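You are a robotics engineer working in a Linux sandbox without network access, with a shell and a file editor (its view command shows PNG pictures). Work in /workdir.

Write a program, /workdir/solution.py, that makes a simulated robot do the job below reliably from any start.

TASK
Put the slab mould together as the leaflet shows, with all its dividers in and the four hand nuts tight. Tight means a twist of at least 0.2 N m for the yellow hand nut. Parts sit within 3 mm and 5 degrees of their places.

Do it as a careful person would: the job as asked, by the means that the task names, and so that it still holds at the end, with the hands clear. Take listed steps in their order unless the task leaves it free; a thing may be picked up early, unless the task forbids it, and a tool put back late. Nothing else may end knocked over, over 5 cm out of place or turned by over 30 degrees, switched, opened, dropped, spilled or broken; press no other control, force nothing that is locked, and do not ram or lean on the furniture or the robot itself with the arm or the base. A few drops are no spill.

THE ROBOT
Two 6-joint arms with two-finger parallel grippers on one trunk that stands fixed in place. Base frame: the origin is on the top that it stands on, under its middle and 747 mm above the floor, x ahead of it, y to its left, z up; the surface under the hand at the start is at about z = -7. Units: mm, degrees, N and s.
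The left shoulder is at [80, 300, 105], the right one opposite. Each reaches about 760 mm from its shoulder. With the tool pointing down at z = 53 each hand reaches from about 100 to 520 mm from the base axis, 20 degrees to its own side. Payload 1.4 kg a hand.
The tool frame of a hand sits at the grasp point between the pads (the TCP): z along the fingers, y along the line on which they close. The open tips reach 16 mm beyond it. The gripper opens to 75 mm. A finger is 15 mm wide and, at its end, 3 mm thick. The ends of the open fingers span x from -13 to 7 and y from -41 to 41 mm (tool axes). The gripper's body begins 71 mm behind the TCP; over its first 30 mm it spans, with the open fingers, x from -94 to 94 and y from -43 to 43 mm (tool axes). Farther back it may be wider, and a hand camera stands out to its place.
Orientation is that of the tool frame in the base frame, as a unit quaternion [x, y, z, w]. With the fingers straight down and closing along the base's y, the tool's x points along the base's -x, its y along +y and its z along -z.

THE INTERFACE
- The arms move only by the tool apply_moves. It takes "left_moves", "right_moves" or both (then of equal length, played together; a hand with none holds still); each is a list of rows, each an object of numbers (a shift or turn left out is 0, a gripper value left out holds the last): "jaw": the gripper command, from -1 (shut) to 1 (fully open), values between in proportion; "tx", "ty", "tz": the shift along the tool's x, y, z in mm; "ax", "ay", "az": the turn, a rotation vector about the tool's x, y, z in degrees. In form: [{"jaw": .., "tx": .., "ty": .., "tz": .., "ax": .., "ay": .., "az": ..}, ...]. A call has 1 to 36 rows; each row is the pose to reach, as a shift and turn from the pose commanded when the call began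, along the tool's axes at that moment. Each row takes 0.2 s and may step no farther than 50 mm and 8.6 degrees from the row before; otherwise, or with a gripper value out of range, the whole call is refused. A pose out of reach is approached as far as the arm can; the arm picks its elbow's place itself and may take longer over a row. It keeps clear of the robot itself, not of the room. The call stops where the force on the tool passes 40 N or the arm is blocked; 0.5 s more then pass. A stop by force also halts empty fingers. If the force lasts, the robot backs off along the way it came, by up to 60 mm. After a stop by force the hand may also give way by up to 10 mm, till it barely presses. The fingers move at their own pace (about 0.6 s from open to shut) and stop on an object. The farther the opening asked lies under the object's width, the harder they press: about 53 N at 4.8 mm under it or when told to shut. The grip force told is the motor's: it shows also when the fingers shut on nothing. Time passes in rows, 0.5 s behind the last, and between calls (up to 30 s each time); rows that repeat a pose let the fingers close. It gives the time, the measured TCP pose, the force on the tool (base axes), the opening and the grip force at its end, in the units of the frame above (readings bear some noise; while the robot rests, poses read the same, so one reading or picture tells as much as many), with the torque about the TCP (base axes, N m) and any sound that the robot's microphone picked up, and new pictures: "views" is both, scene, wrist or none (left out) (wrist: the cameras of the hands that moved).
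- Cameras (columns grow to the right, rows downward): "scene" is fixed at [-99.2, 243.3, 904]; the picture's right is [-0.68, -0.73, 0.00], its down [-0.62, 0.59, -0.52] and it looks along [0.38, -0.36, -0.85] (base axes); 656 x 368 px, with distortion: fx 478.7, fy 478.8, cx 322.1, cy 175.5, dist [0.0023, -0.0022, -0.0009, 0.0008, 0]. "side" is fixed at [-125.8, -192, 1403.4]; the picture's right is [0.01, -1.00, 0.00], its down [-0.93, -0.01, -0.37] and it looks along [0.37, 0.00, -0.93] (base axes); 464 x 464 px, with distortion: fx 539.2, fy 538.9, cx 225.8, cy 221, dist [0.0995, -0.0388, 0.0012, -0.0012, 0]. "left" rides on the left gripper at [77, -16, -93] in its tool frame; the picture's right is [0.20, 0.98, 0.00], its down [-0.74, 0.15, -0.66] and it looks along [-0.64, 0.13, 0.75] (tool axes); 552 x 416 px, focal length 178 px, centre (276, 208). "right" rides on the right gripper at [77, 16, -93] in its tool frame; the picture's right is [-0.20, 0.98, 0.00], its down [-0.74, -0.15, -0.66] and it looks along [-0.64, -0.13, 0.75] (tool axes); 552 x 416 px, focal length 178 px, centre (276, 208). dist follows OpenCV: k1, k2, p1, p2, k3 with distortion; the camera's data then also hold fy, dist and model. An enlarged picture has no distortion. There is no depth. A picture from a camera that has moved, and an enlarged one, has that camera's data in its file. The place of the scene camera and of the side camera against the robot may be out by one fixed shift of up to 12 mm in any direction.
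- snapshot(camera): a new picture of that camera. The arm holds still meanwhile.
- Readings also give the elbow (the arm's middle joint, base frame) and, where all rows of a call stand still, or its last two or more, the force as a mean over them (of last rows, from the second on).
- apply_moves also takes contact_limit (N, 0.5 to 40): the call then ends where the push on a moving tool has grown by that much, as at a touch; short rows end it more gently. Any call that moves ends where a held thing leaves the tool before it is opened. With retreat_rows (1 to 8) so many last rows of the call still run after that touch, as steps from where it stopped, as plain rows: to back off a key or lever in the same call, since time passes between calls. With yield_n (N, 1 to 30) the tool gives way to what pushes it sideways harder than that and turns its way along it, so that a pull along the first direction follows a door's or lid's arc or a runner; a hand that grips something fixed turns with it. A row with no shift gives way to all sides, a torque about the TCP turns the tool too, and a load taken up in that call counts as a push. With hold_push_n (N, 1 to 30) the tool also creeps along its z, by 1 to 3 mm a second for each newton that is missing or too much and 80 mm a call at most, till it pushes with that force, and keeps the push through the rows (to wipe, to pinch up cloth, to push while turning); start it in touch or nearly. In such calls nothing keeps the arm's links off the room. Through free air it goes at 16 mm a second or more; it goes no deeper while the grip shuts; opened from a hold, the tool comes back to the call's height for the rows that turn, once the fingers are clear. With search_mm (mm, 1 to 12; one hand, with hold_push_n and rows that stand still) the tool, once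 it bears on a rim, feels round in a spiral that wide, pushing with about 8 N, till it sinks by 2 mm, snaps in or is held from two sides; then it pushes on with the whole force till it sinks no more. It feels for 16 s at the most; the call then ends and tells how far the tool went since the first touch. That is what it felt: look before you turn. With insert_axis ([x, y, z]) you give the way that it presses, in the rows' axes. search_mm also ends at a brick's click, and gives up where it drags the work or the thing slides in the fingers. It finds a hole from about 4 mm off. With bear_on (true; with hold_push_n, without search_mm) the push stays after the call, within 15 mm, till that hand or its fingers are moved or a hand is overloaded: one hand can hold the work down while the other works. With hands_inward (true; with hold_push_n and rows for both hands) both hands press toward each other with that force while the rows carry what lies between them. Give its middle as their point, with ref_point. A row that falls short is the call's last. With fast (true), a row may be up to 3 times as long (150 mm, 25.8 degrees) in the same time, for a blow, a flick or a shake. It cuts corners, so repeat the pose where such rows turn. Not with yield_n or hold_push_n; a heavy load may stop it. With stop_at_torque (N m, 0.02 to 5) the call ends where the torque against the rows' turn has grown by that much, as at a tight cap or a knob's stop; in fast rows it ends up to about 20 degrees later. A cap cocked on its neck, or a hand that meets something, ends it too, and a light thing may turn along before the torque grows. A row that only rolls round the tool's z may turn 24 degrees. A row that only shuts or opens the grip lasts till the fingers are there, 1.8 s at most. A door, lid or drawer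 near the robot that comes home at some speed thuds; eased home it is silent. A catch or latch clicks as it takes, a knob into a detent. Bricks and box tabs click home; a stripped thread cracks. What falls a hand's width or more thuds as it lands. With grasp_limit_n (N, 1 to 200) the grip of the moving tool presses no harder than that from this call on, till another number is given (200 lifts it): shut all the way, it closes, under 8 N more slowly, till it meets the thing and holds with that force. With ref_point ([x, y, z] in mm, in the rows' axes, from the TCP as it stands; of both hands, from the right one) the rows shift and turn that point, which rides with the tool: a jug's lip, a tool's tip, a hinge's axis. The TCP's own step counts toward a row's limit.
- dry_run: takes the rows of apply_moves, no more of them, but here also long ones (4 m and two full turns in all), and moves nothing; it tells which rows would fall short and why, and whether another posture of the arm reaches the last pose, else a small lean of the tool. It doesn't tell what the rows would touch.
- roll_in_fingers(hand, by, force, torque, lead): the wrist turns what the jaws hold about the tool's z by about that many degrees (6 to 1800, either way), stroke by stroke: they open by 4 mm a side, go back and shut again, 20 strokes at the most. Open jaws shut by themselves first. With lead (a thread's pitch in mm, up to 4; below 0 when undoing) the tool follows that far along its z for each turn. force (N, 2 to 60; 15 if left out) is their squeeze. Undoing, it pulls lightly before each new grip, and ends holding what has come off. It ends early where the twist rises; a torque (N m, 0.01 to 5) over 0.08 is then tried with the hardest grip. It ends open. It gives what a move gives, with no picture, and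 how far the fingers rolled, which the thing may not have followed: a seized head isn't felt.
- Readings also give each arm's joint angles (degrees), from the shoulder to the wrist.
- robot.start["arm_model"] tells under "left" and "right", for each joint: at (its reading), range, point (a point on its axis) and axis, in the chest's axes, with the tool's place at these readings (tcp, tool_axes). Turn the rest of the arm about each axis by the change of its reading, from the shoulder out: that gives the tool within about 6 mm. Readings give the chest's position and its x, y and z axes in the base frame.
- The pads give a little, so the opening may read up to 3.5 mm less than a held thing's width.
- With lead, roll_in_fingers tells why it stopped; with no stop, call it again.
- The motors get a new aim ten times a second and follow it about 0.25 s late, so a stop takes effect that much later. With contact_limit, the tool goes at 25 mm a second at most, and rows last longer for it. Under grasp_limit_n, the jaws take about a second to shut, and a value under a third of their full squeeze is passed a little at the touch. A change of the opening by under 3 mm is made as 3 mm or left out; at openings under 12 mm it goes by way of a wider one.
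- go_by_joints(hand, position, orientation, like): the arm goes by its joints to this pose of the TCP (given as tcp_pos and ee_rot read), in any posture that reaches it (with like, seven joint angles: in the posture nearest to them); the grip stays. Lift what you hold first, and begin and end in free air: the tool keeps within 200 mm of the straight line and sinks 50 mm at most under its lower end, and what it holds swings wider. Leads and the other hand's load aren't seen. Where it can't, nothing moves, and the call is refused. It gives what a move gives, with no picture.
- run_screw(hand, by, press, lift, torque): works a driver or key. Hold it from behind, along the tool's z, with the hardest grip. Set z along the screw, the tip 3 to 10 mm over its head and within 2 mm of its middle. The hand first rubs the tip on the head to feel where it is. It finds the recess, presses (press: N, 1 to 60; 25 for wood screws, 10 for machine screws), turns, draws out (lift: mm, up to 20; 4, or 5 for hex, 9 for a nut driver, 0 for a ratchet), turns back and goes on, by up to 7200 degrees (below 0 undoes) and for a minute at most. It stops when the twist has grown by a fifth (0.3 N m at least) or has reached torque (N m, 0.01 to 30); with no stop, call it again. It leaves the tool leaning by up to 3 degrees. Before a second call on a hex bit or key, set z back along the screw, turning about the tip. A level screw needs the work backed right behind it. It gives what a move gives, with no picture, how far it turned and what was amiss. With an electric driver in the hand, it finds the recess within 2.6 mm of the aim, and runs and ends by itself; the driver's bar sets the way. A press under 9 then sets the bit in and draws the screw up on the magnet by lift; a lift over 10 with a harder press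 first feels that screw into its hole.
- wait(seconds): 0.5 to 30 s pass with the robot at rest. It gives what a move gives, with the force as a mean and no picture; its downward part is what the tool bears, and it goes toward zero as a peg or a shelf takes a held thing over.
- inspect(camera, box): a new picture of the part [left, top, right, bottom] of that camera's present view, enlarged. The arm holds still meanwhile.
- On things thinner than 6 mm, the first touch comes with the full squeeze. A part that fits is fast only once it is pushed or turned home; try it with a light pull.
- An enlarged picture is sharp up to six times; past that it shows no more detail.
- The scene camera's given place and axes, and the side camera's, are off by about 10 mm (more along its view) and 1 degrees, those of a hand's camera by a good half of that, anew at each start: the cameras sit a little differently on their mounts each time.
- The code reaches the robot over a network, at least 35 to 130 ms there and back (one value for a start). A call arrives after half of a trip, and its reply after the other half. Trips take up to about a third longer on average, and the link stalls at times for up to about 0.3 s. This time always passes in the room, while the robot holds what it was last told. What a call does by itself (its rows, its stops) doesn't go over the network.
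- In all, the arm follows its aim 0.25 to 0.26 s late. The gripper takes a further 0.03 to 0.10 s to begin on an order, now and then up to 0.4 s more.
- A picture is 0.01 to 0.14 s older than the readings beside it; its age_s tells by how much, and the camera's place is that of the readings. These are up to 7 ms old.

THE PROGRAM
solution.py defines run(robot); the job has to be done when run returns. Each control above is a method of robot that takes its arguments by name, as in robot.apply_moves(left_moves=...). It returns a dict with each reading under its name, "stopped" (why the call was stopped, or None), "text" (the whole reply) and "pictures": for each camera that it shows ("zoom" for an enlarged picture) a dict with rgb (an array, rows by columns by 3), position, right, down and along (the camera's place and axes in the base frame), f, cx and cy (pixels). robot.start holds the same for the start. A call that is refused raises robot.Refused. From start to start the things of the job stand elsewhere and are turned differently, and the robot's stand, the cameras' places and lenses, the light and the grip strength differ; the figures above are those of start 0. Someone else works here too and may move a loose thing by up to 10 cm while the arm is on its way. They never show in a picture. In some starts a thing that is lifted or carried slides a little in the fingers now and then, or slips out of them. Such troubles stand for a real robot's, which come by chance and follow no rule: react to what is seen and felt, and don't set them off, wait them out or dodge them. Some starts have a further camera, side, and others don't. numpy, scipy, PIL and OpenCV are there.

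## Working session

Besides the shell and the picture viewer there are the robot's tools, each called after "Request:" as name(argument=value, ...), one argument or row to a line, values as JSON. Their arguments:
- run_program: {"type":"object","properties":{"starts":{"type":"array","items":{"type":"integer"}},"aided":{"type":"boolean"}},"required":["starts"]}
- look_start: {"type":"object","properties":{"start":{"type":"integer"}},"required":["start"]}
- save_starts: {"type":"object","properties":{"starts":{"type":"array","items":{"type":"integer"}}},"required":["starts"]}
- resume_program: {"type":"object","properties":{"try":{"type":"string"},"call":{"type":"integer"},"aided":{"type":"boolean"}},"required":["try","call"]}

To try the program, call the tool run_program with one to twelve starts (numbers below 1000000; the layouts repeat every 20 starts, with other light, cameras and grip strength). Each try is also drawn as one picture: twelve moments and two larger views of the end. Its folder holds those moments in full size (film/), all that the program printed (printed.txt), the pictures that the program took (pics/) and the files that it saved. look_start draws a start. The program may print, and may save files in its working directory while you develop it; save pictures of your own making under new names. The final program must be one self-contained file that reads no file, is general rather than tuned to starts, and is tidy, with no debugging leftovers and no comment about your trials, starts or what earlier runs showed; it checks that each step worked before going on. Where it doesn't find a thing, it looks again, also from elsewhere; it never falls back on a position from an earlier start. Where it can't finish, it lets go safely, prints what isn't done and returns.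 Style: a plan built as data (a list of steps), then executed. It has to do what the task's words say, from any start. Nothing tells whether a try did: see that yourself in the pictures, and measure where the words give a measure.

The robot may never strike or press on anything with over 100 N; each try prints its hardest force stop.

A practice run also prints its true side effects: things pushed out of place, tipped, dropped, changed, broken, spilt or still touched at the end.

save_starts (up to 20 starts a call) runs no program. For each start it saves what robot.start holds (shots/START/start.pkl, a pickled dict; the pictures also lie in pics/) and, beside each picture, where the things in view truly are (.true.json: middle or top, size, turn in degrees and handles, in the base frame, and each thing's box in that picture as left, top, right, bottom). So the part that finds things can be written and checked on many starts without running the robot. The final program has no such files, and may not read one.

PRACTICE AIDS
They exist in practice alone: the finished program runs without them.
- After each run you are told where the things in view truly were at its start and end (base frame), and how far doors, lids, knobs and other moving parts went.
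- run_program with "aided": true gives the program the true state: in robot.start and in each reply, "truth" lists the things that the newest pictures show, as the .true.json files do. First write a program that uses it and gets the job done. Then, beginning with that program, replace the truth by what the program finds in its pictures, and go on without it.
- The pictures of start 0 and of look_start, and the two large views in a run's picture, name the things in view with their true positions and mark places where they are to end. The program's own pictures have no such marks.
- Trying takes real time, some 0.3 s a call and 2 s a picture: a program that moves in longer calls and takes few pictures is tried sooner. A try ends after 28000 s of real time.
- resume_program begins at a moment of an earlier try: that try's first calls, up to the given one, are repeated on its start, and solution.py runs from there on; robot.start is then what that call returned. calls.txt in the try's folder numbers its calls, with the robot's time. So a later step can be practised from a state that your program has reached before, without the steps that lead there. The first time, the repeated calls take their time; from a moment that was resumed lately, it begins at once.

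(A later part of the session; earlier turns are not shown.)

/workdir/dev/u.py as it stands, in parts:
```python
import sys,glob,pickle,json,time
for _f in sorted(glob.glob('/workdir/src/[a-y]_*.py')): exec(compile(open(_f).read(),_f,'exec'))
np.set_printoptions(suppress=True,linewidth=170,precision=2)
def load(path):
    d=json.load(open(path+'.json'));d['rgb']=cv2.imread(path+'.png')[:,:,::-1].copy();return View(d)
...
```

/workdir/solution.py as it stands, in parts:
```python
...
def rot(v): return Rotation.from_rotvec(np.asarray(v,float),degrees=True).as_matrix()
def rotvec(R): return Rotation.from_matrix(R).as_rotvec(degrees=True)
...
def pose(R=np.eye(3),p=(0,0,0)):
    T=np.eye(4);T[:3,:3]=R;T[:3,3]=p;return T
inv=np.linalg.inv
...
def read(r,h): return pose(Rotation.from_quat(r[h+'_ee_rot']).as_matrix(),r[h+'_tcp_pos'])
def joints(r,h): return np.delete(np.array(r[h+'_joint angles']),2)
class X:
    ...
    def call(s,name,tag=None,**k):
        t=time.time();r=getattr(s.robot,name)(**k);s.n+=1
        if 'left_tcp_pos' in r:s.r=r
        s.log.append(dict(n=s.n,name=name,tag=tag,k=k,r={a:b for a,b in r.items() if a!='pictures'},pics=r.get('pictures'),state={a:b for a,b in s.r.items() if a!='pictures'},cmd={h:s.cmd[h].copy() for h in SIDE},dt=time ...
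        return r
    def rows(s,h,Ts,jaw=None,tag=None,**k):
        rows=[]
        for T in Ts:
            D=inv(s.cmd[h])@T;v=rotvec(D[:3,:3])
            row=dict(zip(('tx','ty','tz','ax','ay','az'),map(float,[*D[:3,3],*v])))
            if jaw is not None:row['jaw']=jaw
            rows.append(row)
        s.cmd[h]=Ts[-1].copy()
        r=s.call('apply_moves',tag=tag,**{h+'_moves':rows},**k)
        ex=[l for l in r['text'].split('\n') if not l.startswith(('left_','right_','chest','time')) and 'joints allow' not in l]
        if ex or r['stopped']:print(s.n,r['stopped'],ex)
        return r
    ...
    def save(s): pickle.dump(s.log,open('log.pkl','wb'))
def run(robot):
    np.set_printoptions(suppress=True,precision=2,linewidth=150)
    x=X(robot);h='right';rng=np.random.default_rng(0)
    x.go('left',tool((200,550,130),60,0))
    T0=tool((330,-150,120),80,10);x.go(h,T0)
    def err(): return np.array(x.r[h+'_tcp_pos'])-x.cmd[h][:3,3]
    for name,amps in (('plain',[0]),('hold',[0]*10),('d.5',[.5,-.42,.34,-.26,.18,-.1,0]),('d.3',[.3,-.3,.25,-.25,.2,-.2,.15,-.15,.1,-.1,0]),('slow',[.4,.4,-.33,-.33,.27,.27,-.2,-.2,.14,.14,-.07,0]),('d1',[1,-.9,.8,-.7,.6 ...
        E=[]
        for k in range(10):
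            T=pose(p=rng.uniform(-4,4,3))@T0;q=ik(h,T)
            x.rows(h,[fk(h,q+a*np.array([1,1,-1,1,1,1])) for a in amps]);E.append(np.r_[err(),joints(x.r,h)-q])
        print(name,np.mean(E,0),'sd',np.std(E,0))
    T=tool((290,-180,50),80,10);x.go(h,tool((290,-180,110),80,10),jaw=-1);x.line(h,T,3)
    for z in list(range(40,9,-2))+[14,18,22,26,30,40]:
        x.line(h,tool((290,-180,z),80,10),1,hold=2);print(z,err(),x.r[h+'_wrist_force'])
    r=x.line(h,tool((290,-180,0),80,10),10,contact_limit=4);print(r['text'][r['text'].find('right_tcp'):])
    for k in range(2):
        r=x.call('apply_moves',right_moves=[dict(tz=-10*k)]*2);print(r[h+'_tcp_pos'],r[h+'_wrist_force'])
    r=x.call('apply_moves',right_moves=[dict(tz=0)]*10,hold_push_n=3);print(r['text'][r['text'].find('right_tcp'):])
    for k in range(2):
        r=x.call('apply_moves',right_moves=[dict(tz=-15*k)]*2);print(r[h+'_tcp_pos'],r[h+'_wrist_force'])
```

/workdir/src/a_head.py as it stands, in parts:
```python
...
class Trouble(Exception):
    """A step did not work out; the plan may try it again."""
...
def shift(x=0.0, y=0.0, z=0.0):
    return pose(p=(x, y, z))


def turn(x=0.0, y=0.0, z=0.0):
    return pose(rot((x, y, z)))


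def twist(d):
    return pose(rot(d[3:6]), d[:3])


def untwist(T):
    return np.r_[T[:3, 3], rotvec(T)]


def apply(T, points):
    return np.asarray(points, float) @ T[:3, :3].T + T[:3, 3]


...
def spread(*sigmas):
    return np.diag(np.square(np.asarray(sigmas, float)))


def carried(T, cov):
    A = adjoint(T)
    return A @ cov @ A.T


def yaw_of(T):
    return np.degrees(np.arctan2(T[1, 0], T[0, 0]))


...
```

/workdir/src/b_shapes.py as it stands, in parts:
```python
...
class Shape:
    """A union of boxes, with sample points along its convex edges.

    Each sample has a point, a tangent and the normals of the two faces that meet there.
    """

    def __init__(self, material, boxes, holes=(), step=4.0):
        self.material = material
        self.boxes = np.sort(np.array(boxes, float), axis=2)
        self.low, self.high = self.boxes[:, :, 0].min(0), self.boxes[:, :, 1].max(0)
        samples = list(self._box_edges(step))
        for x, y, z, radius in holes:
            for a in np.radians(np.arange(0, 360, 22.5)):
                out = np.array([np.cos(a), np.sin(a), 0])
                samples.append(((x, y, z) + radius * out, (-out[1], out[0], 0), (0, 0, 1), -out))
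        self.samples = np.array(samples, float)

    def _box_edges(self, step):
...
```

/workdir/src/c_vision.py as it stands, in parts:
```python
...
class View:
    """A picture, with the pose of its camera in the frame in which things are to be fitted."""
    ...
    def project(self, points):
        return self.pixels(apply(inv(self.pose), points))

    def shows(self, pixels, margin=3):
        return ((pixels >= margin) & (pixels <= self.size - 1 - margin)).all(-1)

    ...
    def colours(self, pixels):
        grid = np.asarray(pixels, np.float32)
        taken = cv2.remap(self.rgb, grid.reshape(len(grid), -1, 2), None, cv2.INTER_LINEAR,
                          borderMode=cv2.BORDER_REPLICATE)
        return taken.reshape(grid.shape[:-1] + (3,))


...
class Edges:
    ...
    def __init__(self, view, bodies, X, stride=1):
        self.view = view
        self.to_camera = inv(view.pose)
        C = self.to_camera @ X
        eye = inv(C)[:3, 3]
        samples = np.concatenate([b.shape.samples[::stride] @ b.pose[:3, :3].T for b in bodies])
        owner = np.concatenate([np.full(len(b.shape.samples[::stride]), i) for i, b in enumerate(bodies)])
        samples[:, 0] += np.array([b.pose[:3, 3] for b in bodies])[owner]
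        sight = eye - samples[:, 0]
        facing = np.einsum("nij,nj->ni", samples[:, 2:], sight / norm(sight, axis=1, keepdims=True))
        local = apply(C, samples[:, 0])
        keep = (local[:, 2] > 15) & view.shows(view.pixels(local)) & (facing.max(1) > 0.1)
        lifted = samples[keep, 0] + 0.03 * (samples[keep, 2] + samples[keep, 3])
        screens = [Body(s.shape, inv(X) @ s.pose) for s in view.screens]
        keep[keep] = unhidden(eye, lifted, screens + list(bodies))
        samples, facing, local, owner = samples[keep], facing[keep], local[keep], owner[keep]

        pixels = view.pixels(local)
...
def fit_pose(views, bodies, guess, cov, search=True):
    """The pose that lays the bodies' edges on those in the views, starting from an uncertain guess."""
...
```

```bash
cd /workdir; cat $(ls -d runs/* | tail -1)/printed.txt | head -32
```

```text
plain [-0.29  0.3  -0.05  0.2   0.22 -0.27  0.28  0.31  0.2 ] sd [0.97 0.91 1.89 0.12 0.27 0.39 0.29 0.05 0.2 ]
hold [ 0.39 -0.1  -0.31  0.08  0.19 -0.16  0.06  0.32  0.02] sd [0.75 0.79 1.13 0.13 0.2  0.27 0.22 0.05 0.15]
d.5 [-0.01 -0.7  -0.35 -0.06  0.05  0.01  0.04  0.14 -0.01] sd [0.37 0.47 0.56 0.08 0.07 0.18 0.13 0.08 0.11]
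d.3 [ 0.24  0.04 -0.78 -0.02  0.17 -0.05 -0.06  0.06  0.12] sd [0.38 0.56 0.9  0.09 0.13 0.17 0.15 0.07 0.11]
slow [-0.01 -0.38 -0.49 -0.02  0.13 -0.06  0.06  0.1  -0.03] sd [0.43 0.51 0.58 0.07 0.11 0.17 0.12 0.06 0.09]
d1 [ 0.12 -0.26 -0.62 -0.05  0.09 -0.01 -0.03  0.05 -0.01] sd [0.46 0.33 0.43 0.06 0.08 0.12 0.11 0.09 0.1 ]
40 [1.  1.5 2.3] [-0.5, -0.3, 0.5]
38 [0.8 0.9 2.1] [0.6, 1.0, 0.6]
36 [0.7 0.8 1.5] [-1.0, -0.2, 0.0]
34 [1.5 0.6 1.8] [0.1, 0.4, 0.1]
32 [1.5 1.  1.9] [0.2, 0.5, 0.6]
30 [1.1 0.3 1.3] [0.1, 0.3, 0.5]
28 [1.4 0.4 1. ] [0.6, 0.4, 0.2]
26 [0.8 0.1 1.7] [-0.1, 0.0, 0.3]
24 [1.1 0.9 1.9] [-1.0, -1.5, 2.7]
22 [1.3 0.5 3.8] [-0.3, 1.1, 3.5]
20 [1.1 1.  5.8] [-0.3, -1.6, 3.8]
18 [1.2 0.9 7.8] [-1.4, -1.0, 6.5]
16 [1.1 1.  9.7] [-0.6, 0.1, 9.3]
14 [ 0.9  1.1 11.5] [-0.8, 0.0, 11.5]
12 [ 1.   1.1 13.6] [-2.5, -1.7, 12.3]
10 [ 1.2  0.7 15.6] [-3.6, -1.4, 14.0]
14 [ 1.2  0.7 11.6] [-2.3, -0.9, 11.1]
18 [1.3 0.5 7.6] [-3.5, -0.3, 8.0]
22 [1.  0.8 3.7] [-1.7, -2.2, 3.5]
26 [ 0.7  0.4 -0.1] [-1.5, -1.1, 1.1]
30 [ 0.   0.4 -2.5] [-1.0, -0.2, 0.1]
40 [-0.3  0.1 -3.9] [0.6, 0.1, -0.3]
87 stopped in row 6 (right hand): the force on the tool changed by as much as was asked; the commanded pose now lies on the row's line, as far along as the tool got ["stopped in row 6 (right hand): the force on the tool changed by as much as was asked; the commanded pose now lies on the row's line, as far along as the tool got"]
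right_tcp_pos: [291.3, -179.4, 26.0]
right_ee_rot: [-0.639, 0.764, 0.054, 0.069]
right_wrist_force: [-0.5, 0.0, 1.0]
```

```bash
cd /workdir
cat >> src/b_shapes.py <<'E'


def strip(material, length, thickness, height, cuts=(), holes=(), step=4.0):
    """A bar along x, standing on z = 0. A cut (middle, width, y span, z span) says what is left at +-middle."""
    whole = [(-thickness / 2, thickness / 2), (0, height)]
    boxes, x = [], -length / 2
    for middle, width, *left in sorted((s * c[0], *c[1:]) for c in cuts for s in (1, -1)):
        boxes += [[(x, middle - width / 2), *whole], [(middle - width / 2, middle + width / 2), *left]]
        x = middle + width / 2
    return Shape(material, boxes + [[(x, length / 2), *whole]], holes, step)


# Heights are counted from the table; the mould's frame has x along its long walls.
PLATE_TOP, GROOVE_FLOOR, STUD_TOP, RACK_FLOOR, RACK_TOP = 17.0, 11.0, 77.5, 8.0, 24.0
WALL_TOP = GROOVE_FLOOR + 48
BAR_TOP = WALL_TOP + 12
STUDS = [(x, y) for x in (139, -139) for y in (86.5, -86.5)]


def plate_shape():
    top = (GROOVE_FLOOR, PLATE_TOP)
    boxes = [[(-162, 162), (-106, 106), (0, GROOVE_FLOOR)], [(-107.5, 107.5), (-78.5, 78.5), top]]
    for s in (1, -1):
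        boxes += [[(s * 123.5, s * 151.5), (-78.5, 78.5), top], [(s * 151.5, s * 162), (-94.5, 94.5), top],
                  [(-162, 162), (s * 94.5, s * 106), top]]
    return Shape("wood", boxes)


def hand_boxes(opening, side):
    """The fingers, the gripper's body and its camera, in the tool's frame."""
    boxes = [[(-94, 12), (-46, 46), (-101, -63)], [(-78, -10), (-34, 34), (-200, -101)]]
    for s in (1, -1):
        for back, thickness, span in ((-14, 4, (2, 16)), (-24, 6, (-10, 2)), (-33, 11, (-22, -10)),
                                      (-42, 16, (-34, -22)), (-54, 22, (-48, -34)), (-80, 23, (-71, -48))):
            boxes.append([(back, 8.5), sorted((s * opening / 2, s * (opening / 2 + thickness))), span])
    return np.array(boxes + [[(68, 96), (-16 * side - 16, -16 * side + 16), (-112, -80)]], float)


PLATE = plate_shape()
STUD_SET = Shape(None, [[(x - 3.3, x + 3.3), (y - 3.3, y + 3.3), (GROOVE_FLOOR, STUD_TOP)] for x, y in STUDS])
LONG_WALL = strip("white", 302, 15, 48, [(x, w, (-7.5, 3.5), (0, 48)) for x, w in ((22, 5), (66, 5), (115.5, 16))],
                  [(x, 0, 48, 3.8) for x in (139, -139)])
SHORT_WALL = strip("white", 164, 15, 48, [(27, 5, (-7.5, 3.5), (0, 48))], step=3)
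LONG_DIVIDER = strip("teal", 222, 4, 40, [(x, 5, (-2, 2), (0, 19.5)) for x in (22, 66)], step=3)
SHORT_DIVIDER = strip("pink", 164, 4, 40, [(27, 5, (-2, 2), (20.5, 40))], step=3)
CLAMP_BAR = strip("rust", 302, 22, 12, holes=[(x, 0, 12, 3.8) for x in (139, -139)])
E
python3 - <<'E'
import re
p='/workdir/src/b_shapes.py';s=open(p).read()
s=s.replace("""    Each sample has a point, a tangent and the normals of the two faces that meet there.
""","""    Each sample has a point, a tangent and the normals of the two faces that meet there.
    A shape without a material only hides things and stands in the way.
""").replace("samples = list(self._box_edges(step))","samples = list(self._box_edges(step)) if material else []")
open(p,'w').write(s)
E
cat > src/d_arm.py <<'E'


# ---------------------------------------------------------------- the arms

SIDES = {"left": 1, "right": -1}
UPPER_ARM, FOREARM, WRIST, HAND = 264.0, (-60.0, 0.0, 245.0), 74.0, np.array([44.0, 0.0, 166.2])
JOINT_LOW = np.array([-135.0, -45.0, 20.0, -86.0, 8.0, -116.0])
JOINT_HIGH = np.array([135.0, 110.0, 168.0, 86.5, 172.0, 116.0])
# Swings of the joints that die away, so that friction leaves the arm close to its aim.
DITHER = np.outer([0.55, -0.47, 0.39, -0.31, 0.23, -0.15, 0.08, 0.0], [1, 1, -1, 1, 1, 1])
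ROW_MM, ROW_DEGREES, MOST_ROWS = 35.0, 8.0, 36
AHEAD = (138, 0, 414, 208)
FINGERTIPS = (172, 110, 380, 267)
TIP_CORNER, TIP_OUTSIDE = (5.0, 0.0, 14.0), 1.6


def hinge(axis, angles, offset=(0, 0, 0)):
    angles = np.radians(angles)
    T = np.zeros(np.shape(angles) + (4, 4))
    a, b = (axis + 1) % 3, (axis + 2) % 3
    T[..., axis, axis] = T[..., 3, 3] = 1
    T[..., a, a] = T[..., b, b] = np.cos(angles)
    T[..., b, a], T[..., a, b] = np.sin(angles), -np.sin(angles)
    T[..., :3, 3] = offset
    return T


def arm_root(side):
    return np.array([60.1, 300.0 * side, 105.1])


def link_frames(side, q):
    """The frames of the shoulder, the elbow, the wrist and the tool."""
    q = np.moveaxis(np.asarray(q, float), -1, 0)
    shoulder = hinge(2, -side * q[0], arm_root(side)) @ hinge(1, q[1], (20, 0, 0))
    elbow = shoulder @ hinge(1, q[2], (0, 0, UPPER_ARM))
    wrist = elbow @ hinge(1, q[3], FOREARM)
    tool = wrist @ hinge(0, -side * (q[4] - 90), (0, 0, WRIST)) @ hinge(2, -side * q[5]) @ shift(*HAND)
    return shoulder, elbow, wrist, tool


def forward(side, q):
    return link_frames(side, q)[-1]


def backward(side, T):
    """Joint angles for tool poses; not a number where the arm is too short."""
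    knuckle = T[..., :3, 3] - T[..., :3, :3] @ HAND - arm_root(side)
    heading = np.degrees(np.arctan2(knuckle[..., 1], knuckle[..., 0]))
    M = hinge(1, -180.0) @ hinge(2, -heading) @ T
    pitch = np.pi + np.arctan2(M[..., 0, 2], M[..., 2, 2])
    out = np.hypot(knuckle[..., 0], knuckle[..., 1]) - 20 - WRIST * np.sin(pitch)
    up = knuckle[..., 2] - WRIST * np.cos(pitch)
    length = norm(FOREARM)
    cosine = (out ** 2 + up ** 2 - UPPER_ARM ** 2 - length ** 2) / (2 * UPPER_ARM * length)
    bend = np.arccos(np.where(np.abs(cosine) <= 1, cosine, np.nan))
    shoulder = np.arctan2(out, up) - np.arctan2(length * np.sin(bend), UPPER_ARM + length * np.cos(bend))
    elbow = bend - np.arctan2(FOREARM[0], FOREARM[2])
    return np.degrees(np.stack([
        -side * np.radians(heading), shoulder, elbow, pitch - shoulder - elbow,
        np.pi / 2 + side * np.arcsin(np.clip(M[..., 1, 2], -1, 1)),
        -side * np.arctan2(M[..., 1, 0], M[..., 1, 1])], -1))


def tool_pose(p, yaw=0.0, tilt=0.0, lean=0.0):
    """Fingers down, the camera looking along yaw; tilt swings the tips forward and lean to the left."""
    return hinge(2, yaw, p) @ hinge(0, lean) @ hinge(1, 180.0 - tilt)


def between(A, B, share):
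    return pose(A[:3, :3] @ rot(share * rotvec(A[:3, :3].T @ B[:3, :3])), A[:3, 3] + share * (B[:3, 3] - A[:3, 3]))


class Link:
    """The robot, with its newest readings."""

    def __init__(self, robot):
        self.robot = robot
        self.readings = dict(robot.start)
        self.fixed_cameras = [c for c in ("scene", "side") if c in robot.start["pictures"]]

    def act(self, control, **arguments):
        try:
            reply = getattr(self.robot, control)(**arguments)
        except self.robot.Refused as refusal:
            raise Trouble(f"the robot refused a move: {refusal}") from None
        self.readings.update(reply)
        return reply

    def view(self, camera, box=None):
        if box is None:
            return View(self.robot.snapshot(camera=camera)["pictures"][camera])
        return View(self.robot.inspect(camera=camera, box=[int(b) for b in box])["pictures"]["zoom"])


class Arm:
    """One arm, with a model of how its readings err that is learnt from what its camera sees.

    The errors are a twist of the arm's root, an offset for each joint and a twist of the camera's mount.
    """

    PRIOR = np.array([30, 30, 15, 0.7, 0.7, 2, 2, 2.5, 2.5, 5, 5, 5, 8, 8, 8, 0.6, 0.6, 0.6])

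    def __init__(self, link, name):
        self.link, self.name, self.side = link, name, SIDES[name]
        self.aim = self.read_pose()
        self.jaw = 75.0
        self.given_mount = inv(self.aim) @ link.view(name).pose
        self.errors = np.zeros(18)
        self.errors_cov = spread(*self.PRIOR)
        self.sightings = []
        self.tips = []
        self.calibrate()

    def read(self, what):
        return np.array(self.link.readings[f"{self.name}_{what}"], float)

    def read_pose(self):
        return pose(Rotation.from_quat(self.read("ee_rot")).as_matrix(), self.read("tcp_pos"))

    def state(self):
        """The joint readings, and what the finer reading of the tool's place adds to them."""
        q = np.delete(self.read("joint angles"), 2)
        return np.r_[q, self.read("tcp_pos") - forward(self.side, q)[:3, 3]]

    def opening(self):
        return float(self.read("grip_width"))

    def model(self, state, errors):
        T = forward(self.side, state[..., :6] + errors[6:12])
        if state.shape[-1] > 6:
            T[..., :3, 3] += state[..., 6:]
        return self.root(errors) @ T

    def root(self, errors):
        at = shift(*arm_root(self.side))
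        return at @ twist(errors[:6]) @ inv(at)

    def mount(self, errors=None):
        return self.given_mount @ twist((self.errors if errors is None else errors)[12:])

    def tool(self, q=None):
        """Where the tool truly is, now or at these joint readings."""
        return self.model(self.state() if q is None else np.asarray(q, float), self.errors)

    def bones(self, q):
        frames = link_frames(self.side, q + self.errors[6:12])
        return np.stack([(self.root(self.errors) @ f)[..., :3, 3] for f in frames], -2)

    def joints_for(self, T):
        return backward(self.side, inv(self.root(self.errors)) @ T) - self.errors[6:12]

    def leeway(self, q):
        """Degrees to the nearest end of a joint's range; below zero where there is no such posture."""
        return np.nan_to_num(np.minimum(q - JOINT_LOW, JOINT_HIGH - q).min(-1), nan=-99.0)

    def aimed_joints(self):
        q = backward(self.side, self.aim)
        return self.state()[:6] if np.isnan(q).any() else q

    # ---- learning the errors

    def misfit(self, errors):
        usual = backward(self.side, tool_pose((380, 220 * self.side, 90)))
        parts = [errors / self.PRIOR, (self.model(usual, errors) - forward(self.side, usual))[:3, 3] / 20]
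        to_camera = inv(self.mount(errors))
        for point, seen in self.tips:
            local = apply(to_camera, point)
            parts.append((local[:2] / local[2] - seen) / 0.0015)
        if self.sightings:
            states, cameras, whiteners = map(np.array, zip(*self.sightings))
            D = inv(cameras) @ self.model(states, errors) @ self.mount(errors)
            gaps = np.c_[D[:, :3, 3], Rotation.from_matrix(D[:, :3, :3]).as_rotvec(degrees=True)]
            parts.append(np.einsum("nij,nj->ni", whiteners, gaps).ravel())
        return np.concatenate(parts)

    def calibrate(self):
        for _ in range(5):
            r = self.misfit(self.errors)
            J = np.array([self.misfit(self.errors + 0.01 * e) - r for e in np.eye(18)]).T / 0.01
            weight = np.ones(len(r))
            if len(self.sightings) > 3:
                sizes = np.square(r[-6 * len(self.sightings):].reshape(-1, 6)).sum(1)
                weight[-6 * len(self.sightings):] = np.repeat(1 / (1 + sizes / 25), 6)
            self.errors_cov = inv(J.T @ (J * weight[:, None]))
            self.errors = self.errors - self.errors_cov @ J.T @ (weight * r)

    def play(self):
        """How far backlash leaves the camera from where the model puts it, in the camera's frame."""
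        return carried(inv(self.mount()), spread(0.45, 0.45, 0.45, 0.15, 0.15, 0.15))

    def camera_slopes(self, state):
        def camera(errors):
            return self.model(state, errors) @ self.mount(errors)

        back = inv(camera(self.errors))
        return np.array([untwist(back @ camera(self.errors + 0.01 * e)) for e in np.eye(18)]).T / 0.01

    def camera_cov(self, state):
        J = self.camera_slopes(state)
        return J @ self.errors_cov @ J.T + self.play()

    def add_sighting(self, state, camera, cov):
        self.sightings.append((state, camera, np.linalg.cholesky(inv(cov + self.play())).T))
        self.calibrate()

    def sight_fingertips(self):
        """Learns the camera's place on the hand from the dark fingertips, seen against wood."""
        view = self.link.view(self.name, FINGERTIPS)
        view.pose = self.mount()
        opening = self.opening()
        points = [np.add(TIP_CORNER, (0, s * (opening / 2 + TIP_OUTSIDE), 0)) for s in (-1, 1)]
        red = cv2.GaussianBlur(view.rgb[..., 0], (0, 0), 1.0)
        warm = red - cv2.GaussianBlur(view.rgb[..., 2], (0, 0), 1.0)
        dark = (red < 0.62 * np.percentile(red, 80)) & (warm < 0.45 * np.percentile(warm, 80))
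        labels, _ = ndimage.label(ndimage.binary_opening(dark, iterations=2))
        found = []
        for point in points:
            expected = view.project(point)
            onward = view.project(point + (0, 0, 1)) - expected
            near = np.argwhere(labels > 0)[:, ::-1]
            near = near[norm(near - expected, axis=1) < 85]
            if len(near) < 300:
                return False
            names = labels[near[:, 1], near[:, 0]]
            finger = near[names == np.bincount(names).argmax()]
            reach = finger @ onward / norm(onward)
            found.append(finger[reach > reach.max() - 3].mean(0))
        span, expected = found[1] - found[0], view.project(points[1]) - view.project(points[0])
        if abs(norm(span) / norm(expected) - 1) > 0.15 or span @ expected < 0.999 * norm(span) * norm(expected):
            return False
        self.tips += [(point, (pixel - view.centre) / view.f) for point, pixel in zip(points, found)]
        self.calibrate()
        return True

    # ---- looking

    def look(self, *boxes):
        """The whole picture of the hand's camera and enlarged parts of it, placed in the room."""
        views = [self.link.view(self.name, box) for box in (None, *boxes)]
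        for view in views:
            view.state, view.opening = self.state(), self.opening()
            self.place_view(view)
        return views

    def place_view(self, view, camera=None):
        view.pose = self.tool(view.state) @ self.mount() if camera is None else camera
        margin = 1.0 if self.tips else 9.0
        fingers = Shape(None, hand_boxes(view.opening, self.side)[:-1] + (-margin, margin))
        view.screens = [Body(fingers, view.pose @ inv(self.mount()))]

    # ---- moving

    def send(self, aims, **options):
        """Plays poses, given as the robot reads them, one to a row. Tells why it stopped early, if it did."""
        for first in range(0, len(aims), MOST_ROWS):
            batch = aims[first:first + MOST_ROWS]
            rows = [dict(zip(("tx", "ty", "tz", "ax", "ay", "az"), untwist(inv(self.aim) @ T).tolist()),
                         jaw=self.jaw / 37.5 - 1) for T in batch]
            reply = self.link.act("apply_moves", **{f"{self.name}_moves": rows}, **options)
            self.aim = batch[-1]
            if reply["stopped"] or "out of reach" in reply["text"]:
                self.aim = self.read_pose()
                return reply["stopped"] or "out of reach"
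        return None

    def steps(self, postures, mm=ROW_MM, degrees=ROW_DEGREES):
        """Postures, a row apart, along straight lines in joint space through the given ones."""
        way = []
        for a, b in zip(postures, postures[1:]):
            fine = forward(self.side, np.linspace(a, b, 21))
            moves = inv(fine[:-1]) @ fine[1:]
            angles = np.degrees(Rotation.from_matrix(moves[:, :3, :3]).magnitude())
            count = int(20 * max(norm(moves[:, :3, 3], axis=1).max() / mm, angles.max() / degrees)) + 1
            way += list(np.linspace(a, b, count + 1)[1:])
        return np.array(way)

    def follow(self, postures, **options):
        if (self.leeway(np.array(postures)) < -1.5).any():
            raise Trouble(f"the {self.name} arm can't reach there")
        stop = self.send(forward(self.side, postures), **options)
        if stop:
            raise Trouble(stop)

    def swing(self, *postures):
        way = self.steps([self.aimed_joints(), *postures])
        self.follow([*np.clip(way, JOINT_LOW, JOINT_HIGH), way[-1]])

    def slide(self, *goals, mm=12.0):
        """Moves the aim along straight lines through true tool poses."""
        way, start = [], self.tool(self.aimed_joints())
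        for goal in goals:
            step = untwist(inv(start) @ goal)
            count = int(max(norm(step[:3]) / mm, norm(step[3:]) / 7.0)) + 1
            way += [between(start, goal, (i + 1) / count) for i in range(count)]
            start = goal
        self.follow(self.joints_for(np.array(way)))

    def grip(self, opening, **options):
        self.jaw = float(opening)
        self.send([self.aim] * 2, **options)
        return self.opening()
E
cat > src/e_survey.py <<'E'


# ---------------------------------------------------------------- finding the plate and learning the arms

class Grid:
    """Square cells over the table; the first index runs along x."""

    def __init__(self, cell, low=(-40, -920), high=(780, 920)):
        self.cell, self.low = cell, np.array(low, float)
        self.xy = np.stack(np.meshgrid(*[np.arange(a, b, cell) for a, b in zip(low, high)], indexing="ij"), -1)
        self.shape = self.xy.shape[:2]

    def points(self, z):
        return np.dstack([self.xy, np.full(self.shape, z)])

    def place(self, index):
        return self.low + self.cell * np.asarray(index, float)

    def at(self, values, xy):
        index = np.clip(np.round((xy[..., :2] - self.low) / self.cell).astype(int), 0, np.subtract(self.shape, 1))
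        return values[index[..., 0], index[..., 1]]


def hue_sat_value(rgb):
    return np.moveaxis(cv2.cvtColor(np.asarray(rgb, np.float32), cv2.COLOR_RGB2HSV), -1, 0)


def plate_in(view):
    """The plate's rough pose in a fixed camera's picture: the largest patch of bright wood of its size."""
    grid = Grid(4.0, (0, -650), (700, 650))
    pixels = view.project(grid.points(PLATE_TOP))
    hue, sat, value = hue_sat_value(view.colours(pixels))
    wood = (np.abs(hue - 38) < 11) & (sat > 0.28) & view.shows(pixels)
    if wood.sum() < 500:
        return []
    wood = (wood * np.minimum(value / np.percentile(value[wood], 70), 1) ** 2).astype(np.float32)
    span = np.arange(-55, 56) * grid.cell
    patch = np.stack(np.meshgrid(span, span, [0], indexing="ij"), -1)[:, :, 0]
    found = []
    for yaw in range(0, 180, 2):
        x, y, _ = np.abs(np.moveaxis(apply(turn(z=-yaw), patch), -1, 0))
        groove = ((np.abs(y - 86.5) < 8) & (x < 151)) | ((np.abs(x - 115.5) < 8) & (y < 80))
        pattern = np.where((x < 162) & (y < 106), 1.0 - 2.5 * groove, -1.0 * ((x < 178) & (y < 122)))
        match = cv2.filter2D(wood, -1, pattern.astype(np.float32), borderType=cv2.BORDER_CONSTANT)
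        found.append((match.max(), yaw, np.unravel_index(match.argmax(), grid.shape)))
    return [shift(*grid.place(index)) @ turn(z=yaw) for _, yaw, index in sorted(found, reverse=True)[:3]]


def box_round(view, points, margin):
    pixels = view.project(points)
    return np.r_[np.maximum(pixels.min(0) - margin, 0), np.minimum(pixels.max(0) + margin, view.size)]


def corners(shape):
    return np.array(list(itertools.product(*zip(shape.low, shape.high))))


def find_plate(link):
    fits = []
    for camera in link.fixed_cameras:
        view = link.view(camera)
        guesses = plate_in(view)
        if guesses:
            close = link.view(camera, box_round(view, apply(guesses[0], corners(PLATE)), 12))
            fits += [fit_pose([close], [Body(PLATE, np.eye(4))], guess, spread(8, 8, 0.1, 0.6, 0.6, 2))
                     for guess in guesses]
    fits = [fit for fit in fits if fit.support > 0.4]
    if not fits:
        return None
    best = max(fits, key=lambda fit: fit.support).pose
    return shift(*best[:2, 3]) @ turn(z=yaw_of(best))


def locate_camera(arm, views, bodies, frame, doubt=2.0):
    """Fits bodies of known pose to the hand's views. Gives the fit, and the camera's pose that follows from it."""
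    to_frame = inv(frame) @ views[0].pose
    fit = fit_pose(views, bodies, frame, carried(to_frame, doubt * arm.camera_cov(views[0].state)))
    return fit, frame @ inv(fit.pose) @ views[0].pose


def learn_from_plate(arm, views, plate):
    bodies = [Body(PLATE, np.eye(4))]
    for view in views:
        arm.place_view(view)
    fit, camera = locate_camera(arm, views, bodies, plate, 1.0 if len(arm.sightings) < 1 else 3.0)
    for view in views:
        arm.place_view(view, camera)
        view.screens.append(Body(STUD_SET, plate))
    fit = fit_pose(views, bodies, plate, spread(20, 20, 20, 8, 8, 8), search=False)
    if fit.support < 0.72 or fit.count < (350 if len(arm.sightings) < 2 else 200):
        return False
    to_camera = inv(camera) @ fit.pose
    arm.add_sighting(views[0].state, plate @ inv(to_camera), carried(to_camera, fit.cov))
    return True


def plate_viewpoints(arm, plate):
    """Postures well above everything on the table from which the hand's camera sees much of the plate."""
    rng = np.random.default_rng(0)
    count = 6000
    places = rng.uniform((190, -220, 135), (390, 220, 200), (count, 3))
    places[:, 1] += np.clip(plate[1, 3] + 60 * arm.side, 300 * arm.side - 300, 300 * arm.side + 300)
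    T = tool_pose(places, rng.uniform(-150, 150, count), rng.uniform(-8, 28, count), rng.uniform(-15, 15, count))
    q = arm.joints_for(T)
    marks = np.c_[apply(plate, PLATE.samples[::12, 0]), np.ones(len(PLATE.samples[::12]))]
    x, y, z, _ = np.moveaxis(inv(T @ arm.mount()) @ marks.T, 1, 0)
    seen = ((np.abs(x) < 1.2 * z) & (y > -1.1 * z) & (y < -0.2 * z)).mean(1)
    seen[(arm.leeway(q) < 3) | (q[:, 1] < -25)] = 0
    best = np.argsort(-seen)[:150]
    return q[best[seen[best] > 0.6 * seen.max()]]


def learn_arm(arm, plate):
    """Looks at the plate from the postures that tell most, till the arm's errors are known."""
    postures = list(plate_viewpoints(arm, plate))
    if not postures:
        raise Trouble(f"the {arm.name} hand can't get a view of the plate")
    slopes = [arm.camera_slopes(q) for q in postures]
    arm.jaw = 50.0
    for _ in range(min(24, len(postures))):
        gain = [np.linalg.slogdet(J @ arm.errors_cov @ J.T + arm.play())[1] for J in slopes]
        behind = np.array([behind_fingertips(arm, q, plate) for q in postures])
        if not arm.sightings:
            choice = 0
        elif len(arm.sightings) >= 3 and len(arm.tips) < 4:
            choice = int(behind.argmin())
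        else:
            choice = int(np.argmax(gain))
        slopes.pop(choice)
        goal = postures.pop(choice)
        arm.swing((arm.aimed_joints() + goal) / 2 - (0, 8, 0, 0, 0, 0), goal)
        if learn_from_plate(arm, arm.look(AHEAD), plate) and behind[choice] < 0 and len(arm.tips) < 6:
            arm.sight_fingertips()
        if len(arm.sightings) >= 10 and len(arm.tips) >= 4:
            return
    if len(arm.sightings) < 6:
        raise Trouble(f"the {arm.name} hand's camera did not make out the plate")


def behind_fingertips(arm, q, plate):
    """How far beyond the plate's safe inside the camera looks past the fingertips."""
    T = inv(plate) @ arm.tool(q)
    eye = (T @ arm.mount())[:3, 3]
    rays = apply(T, [(5, s * 30, z) for s in (1, -1) for z in (22, -5)]) - eye
    spots = eye + rays * (PLATE_TOP - eye[2]) / np.minimum(rays[:, 2:], -1e-3)
    return (np.abs(spots[:, :2]) - (158, 102)).max()
E
cat > dev/rec.py <<'E'

# ======== DEV ONLY ========
import pickle as _pk, time as _time, traceback as _tb
np.set_printoptions(suppress=True,precision=2,linewidth=170)
class Rec:
    def __init__(s,robot):
        s.robot=robot;s.start=robot.start;s.Refused=robot.Refused;s.log=[];s.t0=_time.time()
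        s.first=s.strip(robot.start)
    def strip(s,r):
        o=dict(r)
        if r.get('pictures'):o['pictures']={c:{k:v for k,v in p.items() if k!='rgb'} for c,p in r['pictures'].items()}
        return o
    def __getattr__(s,name):
        def f(**k):
            try:r=getattr(s.robot,name)(**k)
            except s.robot.Refused as e:
                s.log.append((name,k,{'refused':str(e)}));print('#',len(s.log),'REFUSED',e);raise
            s.log.append((name,k,s.strip(r)))
            if name not in('snapshot','inspect'):
                ex=[l for l in r['text'].split('\n') if not l.startswith(('left_','right_','chest','time','truth')) and 'joints allow' not in l]
                if ex:print('#',len(s.log),r.get('time'),ex)
            return r
        return f
    def save(s):
        _pk.dump((s.first,s.log),open('log.pkl','wb'));print('real s',round(_time.time()-s.t0),'cpu',round(_time.process_time()),'calls',len(s.log))
def run(robot):
    global REC
    REC=Rec(robot)
    try: dev_main(REC)
    except Exception: _tb.print_exc()
    finally: REC.save()
E
cat > dev/build.py <<'E'
import sys,glob
s=''.join(open(f).read() for f in sorted(glob.glob('/workdir/src/[a-y]_*.py')))
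if len(sys.argv)>1:
    s=s.replace('\ndef run(robot):','\ndef real_run(robot):')+open('/workdir/dev/rec.py').read()+''.join(open(a).read() if a.endswith('.py') else a+'\n' for a in sys.argv[1:])
compile(s,'solution.py','exec');open('/workdir/solution.py','w').write(s);print(len(s.split('\n')),'lines')
E
cat >> dev/u.py <<'E'
class Replay:
    """Plays a recorded run back, call by call."""
    class Refused(Exception):pass
    def __init__(s,run):
        s.dir=glob.glob(f'/workdir/runs/{run}*')[0];s.start,s.log=pickle.load(open(s.dir+'/log.pkl','rb'));s.i=0
        fs=sorted(glob.glob(s.dir+'/pics/*.png'),key=lambda f:int(f.split('/')[-1].split('_')[0]))
        idx=[i for i,l in enumerate(s.log) if l[2].get('pictures')];s.files=dict(zip(idx,fs[-len(idx):]))
    def get(s,i):
        r=dict(s.log[i][2])
        if i in s.files:r['pictures']={c:dict(p,rgb=cv2.imread(s.files[i])[:,:,::-1].copy()) for c,p in r['pictures'].items()}
        return r
    def __getattr__(s,name):
        def f(**k):
            assert s.log[s.i][0]==name,(s.i,s.log[s.i][0],name);s.i+=1;return s.get(s.i-1)
        return f
E
cat > dev/m1.py <<'E'
def dev_main(robot):
    link=Link(robot);link.act('wait',seconds=0.5)
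    arms=[Arm(link,n) for n in SIDES]
    park=lambda a:np.array([-60,-20,108,85,90,0.])
    for a in arms:
        q=a.aimed_joints();a.swing(np.r_[q[0],-10,100,85,90,q[5]],park(a))
    plate=find_plate(link);print('plate',plate[:2,3],yaw_of(plate))
    out={'plate':plate}
    for a in arms:
        learn_arm(a,plate)
        r=a.misfit(a.errors);print(a.name,len(a.sightings),len(a.tips),a.errors,'\n tips',r[21:21+2*len(a.tips)],'chi',np.square(r[-6*len(a.sightings):].reshape(-1,6)).sum(1))
        a.jaw=75;V=[]
        q=a.aimed_joints();a.swing(np.r_[q[0],0,85,85,90,q[5]])
        for ring,azs in (((12,63,85),(70,35,0,-35,-70)),((-22,112,85),(-80,-40,0,40,80))):
            for az in azs:
                a.swing(np.array([az,*ring,90,0.]));n=len(robot.log)
                V+=[(n+i,v.state,v.opening) for i,v in enumerate(a.look(AHEAD))]
        a.swing(park(a))
        out[a.name]=dict(errors=a.errors,cov=a.errors_cov,sightings=a.sightings,tips=a.tips,mount=a.given_mount,V=V)
    _pk.dump(out,open('survey.pkl','wb'))
E
cat > dev/t.py <<'E'
from u import *
for s in range(20):
    o=[]
    for k in (s,s+20):
        d=pickle.load(open(f'shots/{k}/start.pkl','rb'))
        for c in ('scene','side'):
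            g=plate_in(View(d['pictures'][c]));o.append('%4d %4d %3d'%(*g[0][:2,3],round(yaw_of(g[0]))) if g else 'none')
    print(s,' | '.join(o))
E
time python3 dev/t.py; python3 dev/build.py dev/m1.py
```

```text
0  280 -170  88 |  304 -190  88 |  296 -238  90 |  296 -170  88
1  332   94  88 |  316   70  90 |  308   70  90 |  344   78  88
2  304  -82  88 |  280  -54  90 |  300  -66  90 |  300  -38  90
3  316   26  90 |  328   54  88 |  288   54  90 |  324   46  90
4  340  -50  92 |  356  -38  92 |  180   86  92 |  180  -22  92
5  348  222  86 |  304  222  88 |  324  206  88 |  344  210  88
6  336  -66  84 |  340  -14  84 |  348   26  82 |  324   -6  84
7  252   34  86 |  284   42  88 |  264  -18  88 |  272   46  88
8  336  -86  92 |  340  -86  92 |  304 -114  92 |  316 -130  92
9  336   74  90 |  336   30  92 |  332   54  90 |  340   46  90
10  348   14  90 |  328  -46  90 |  360   34   2 |  364  -42  90
11  328  166   2 |  324   90  90 |  332  186 178 |  308   58  90
12  356 -174  96 |  320 -126  98 |  372 -178  96 |  344 -150  96
13  264  -94  90 |  264  -38  88 |  280 -110  90 |  284 -162  30
14  296   66  96 |  292  138   2 |  320   54  96 |  284  166  42
15  356   18  90 |  336  -38  90 |  332    2  90 |  324   -2  90
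16  276   66  90 |  288   70  90 |  328  -66  92 |  340  -78  90
17  388 -134  96 |  324 -146  96 |  352 -154  94 |  340 -126  98
18  352  238  88 |  356  186  86 |  348  270  88 |  328  242  88
19  344   34  88 |  324   -2  88 |  296   70  88 |  340   26  88
853 lines
real	0m25.691s
user	0m25.124s
sys	0m0.337s
```

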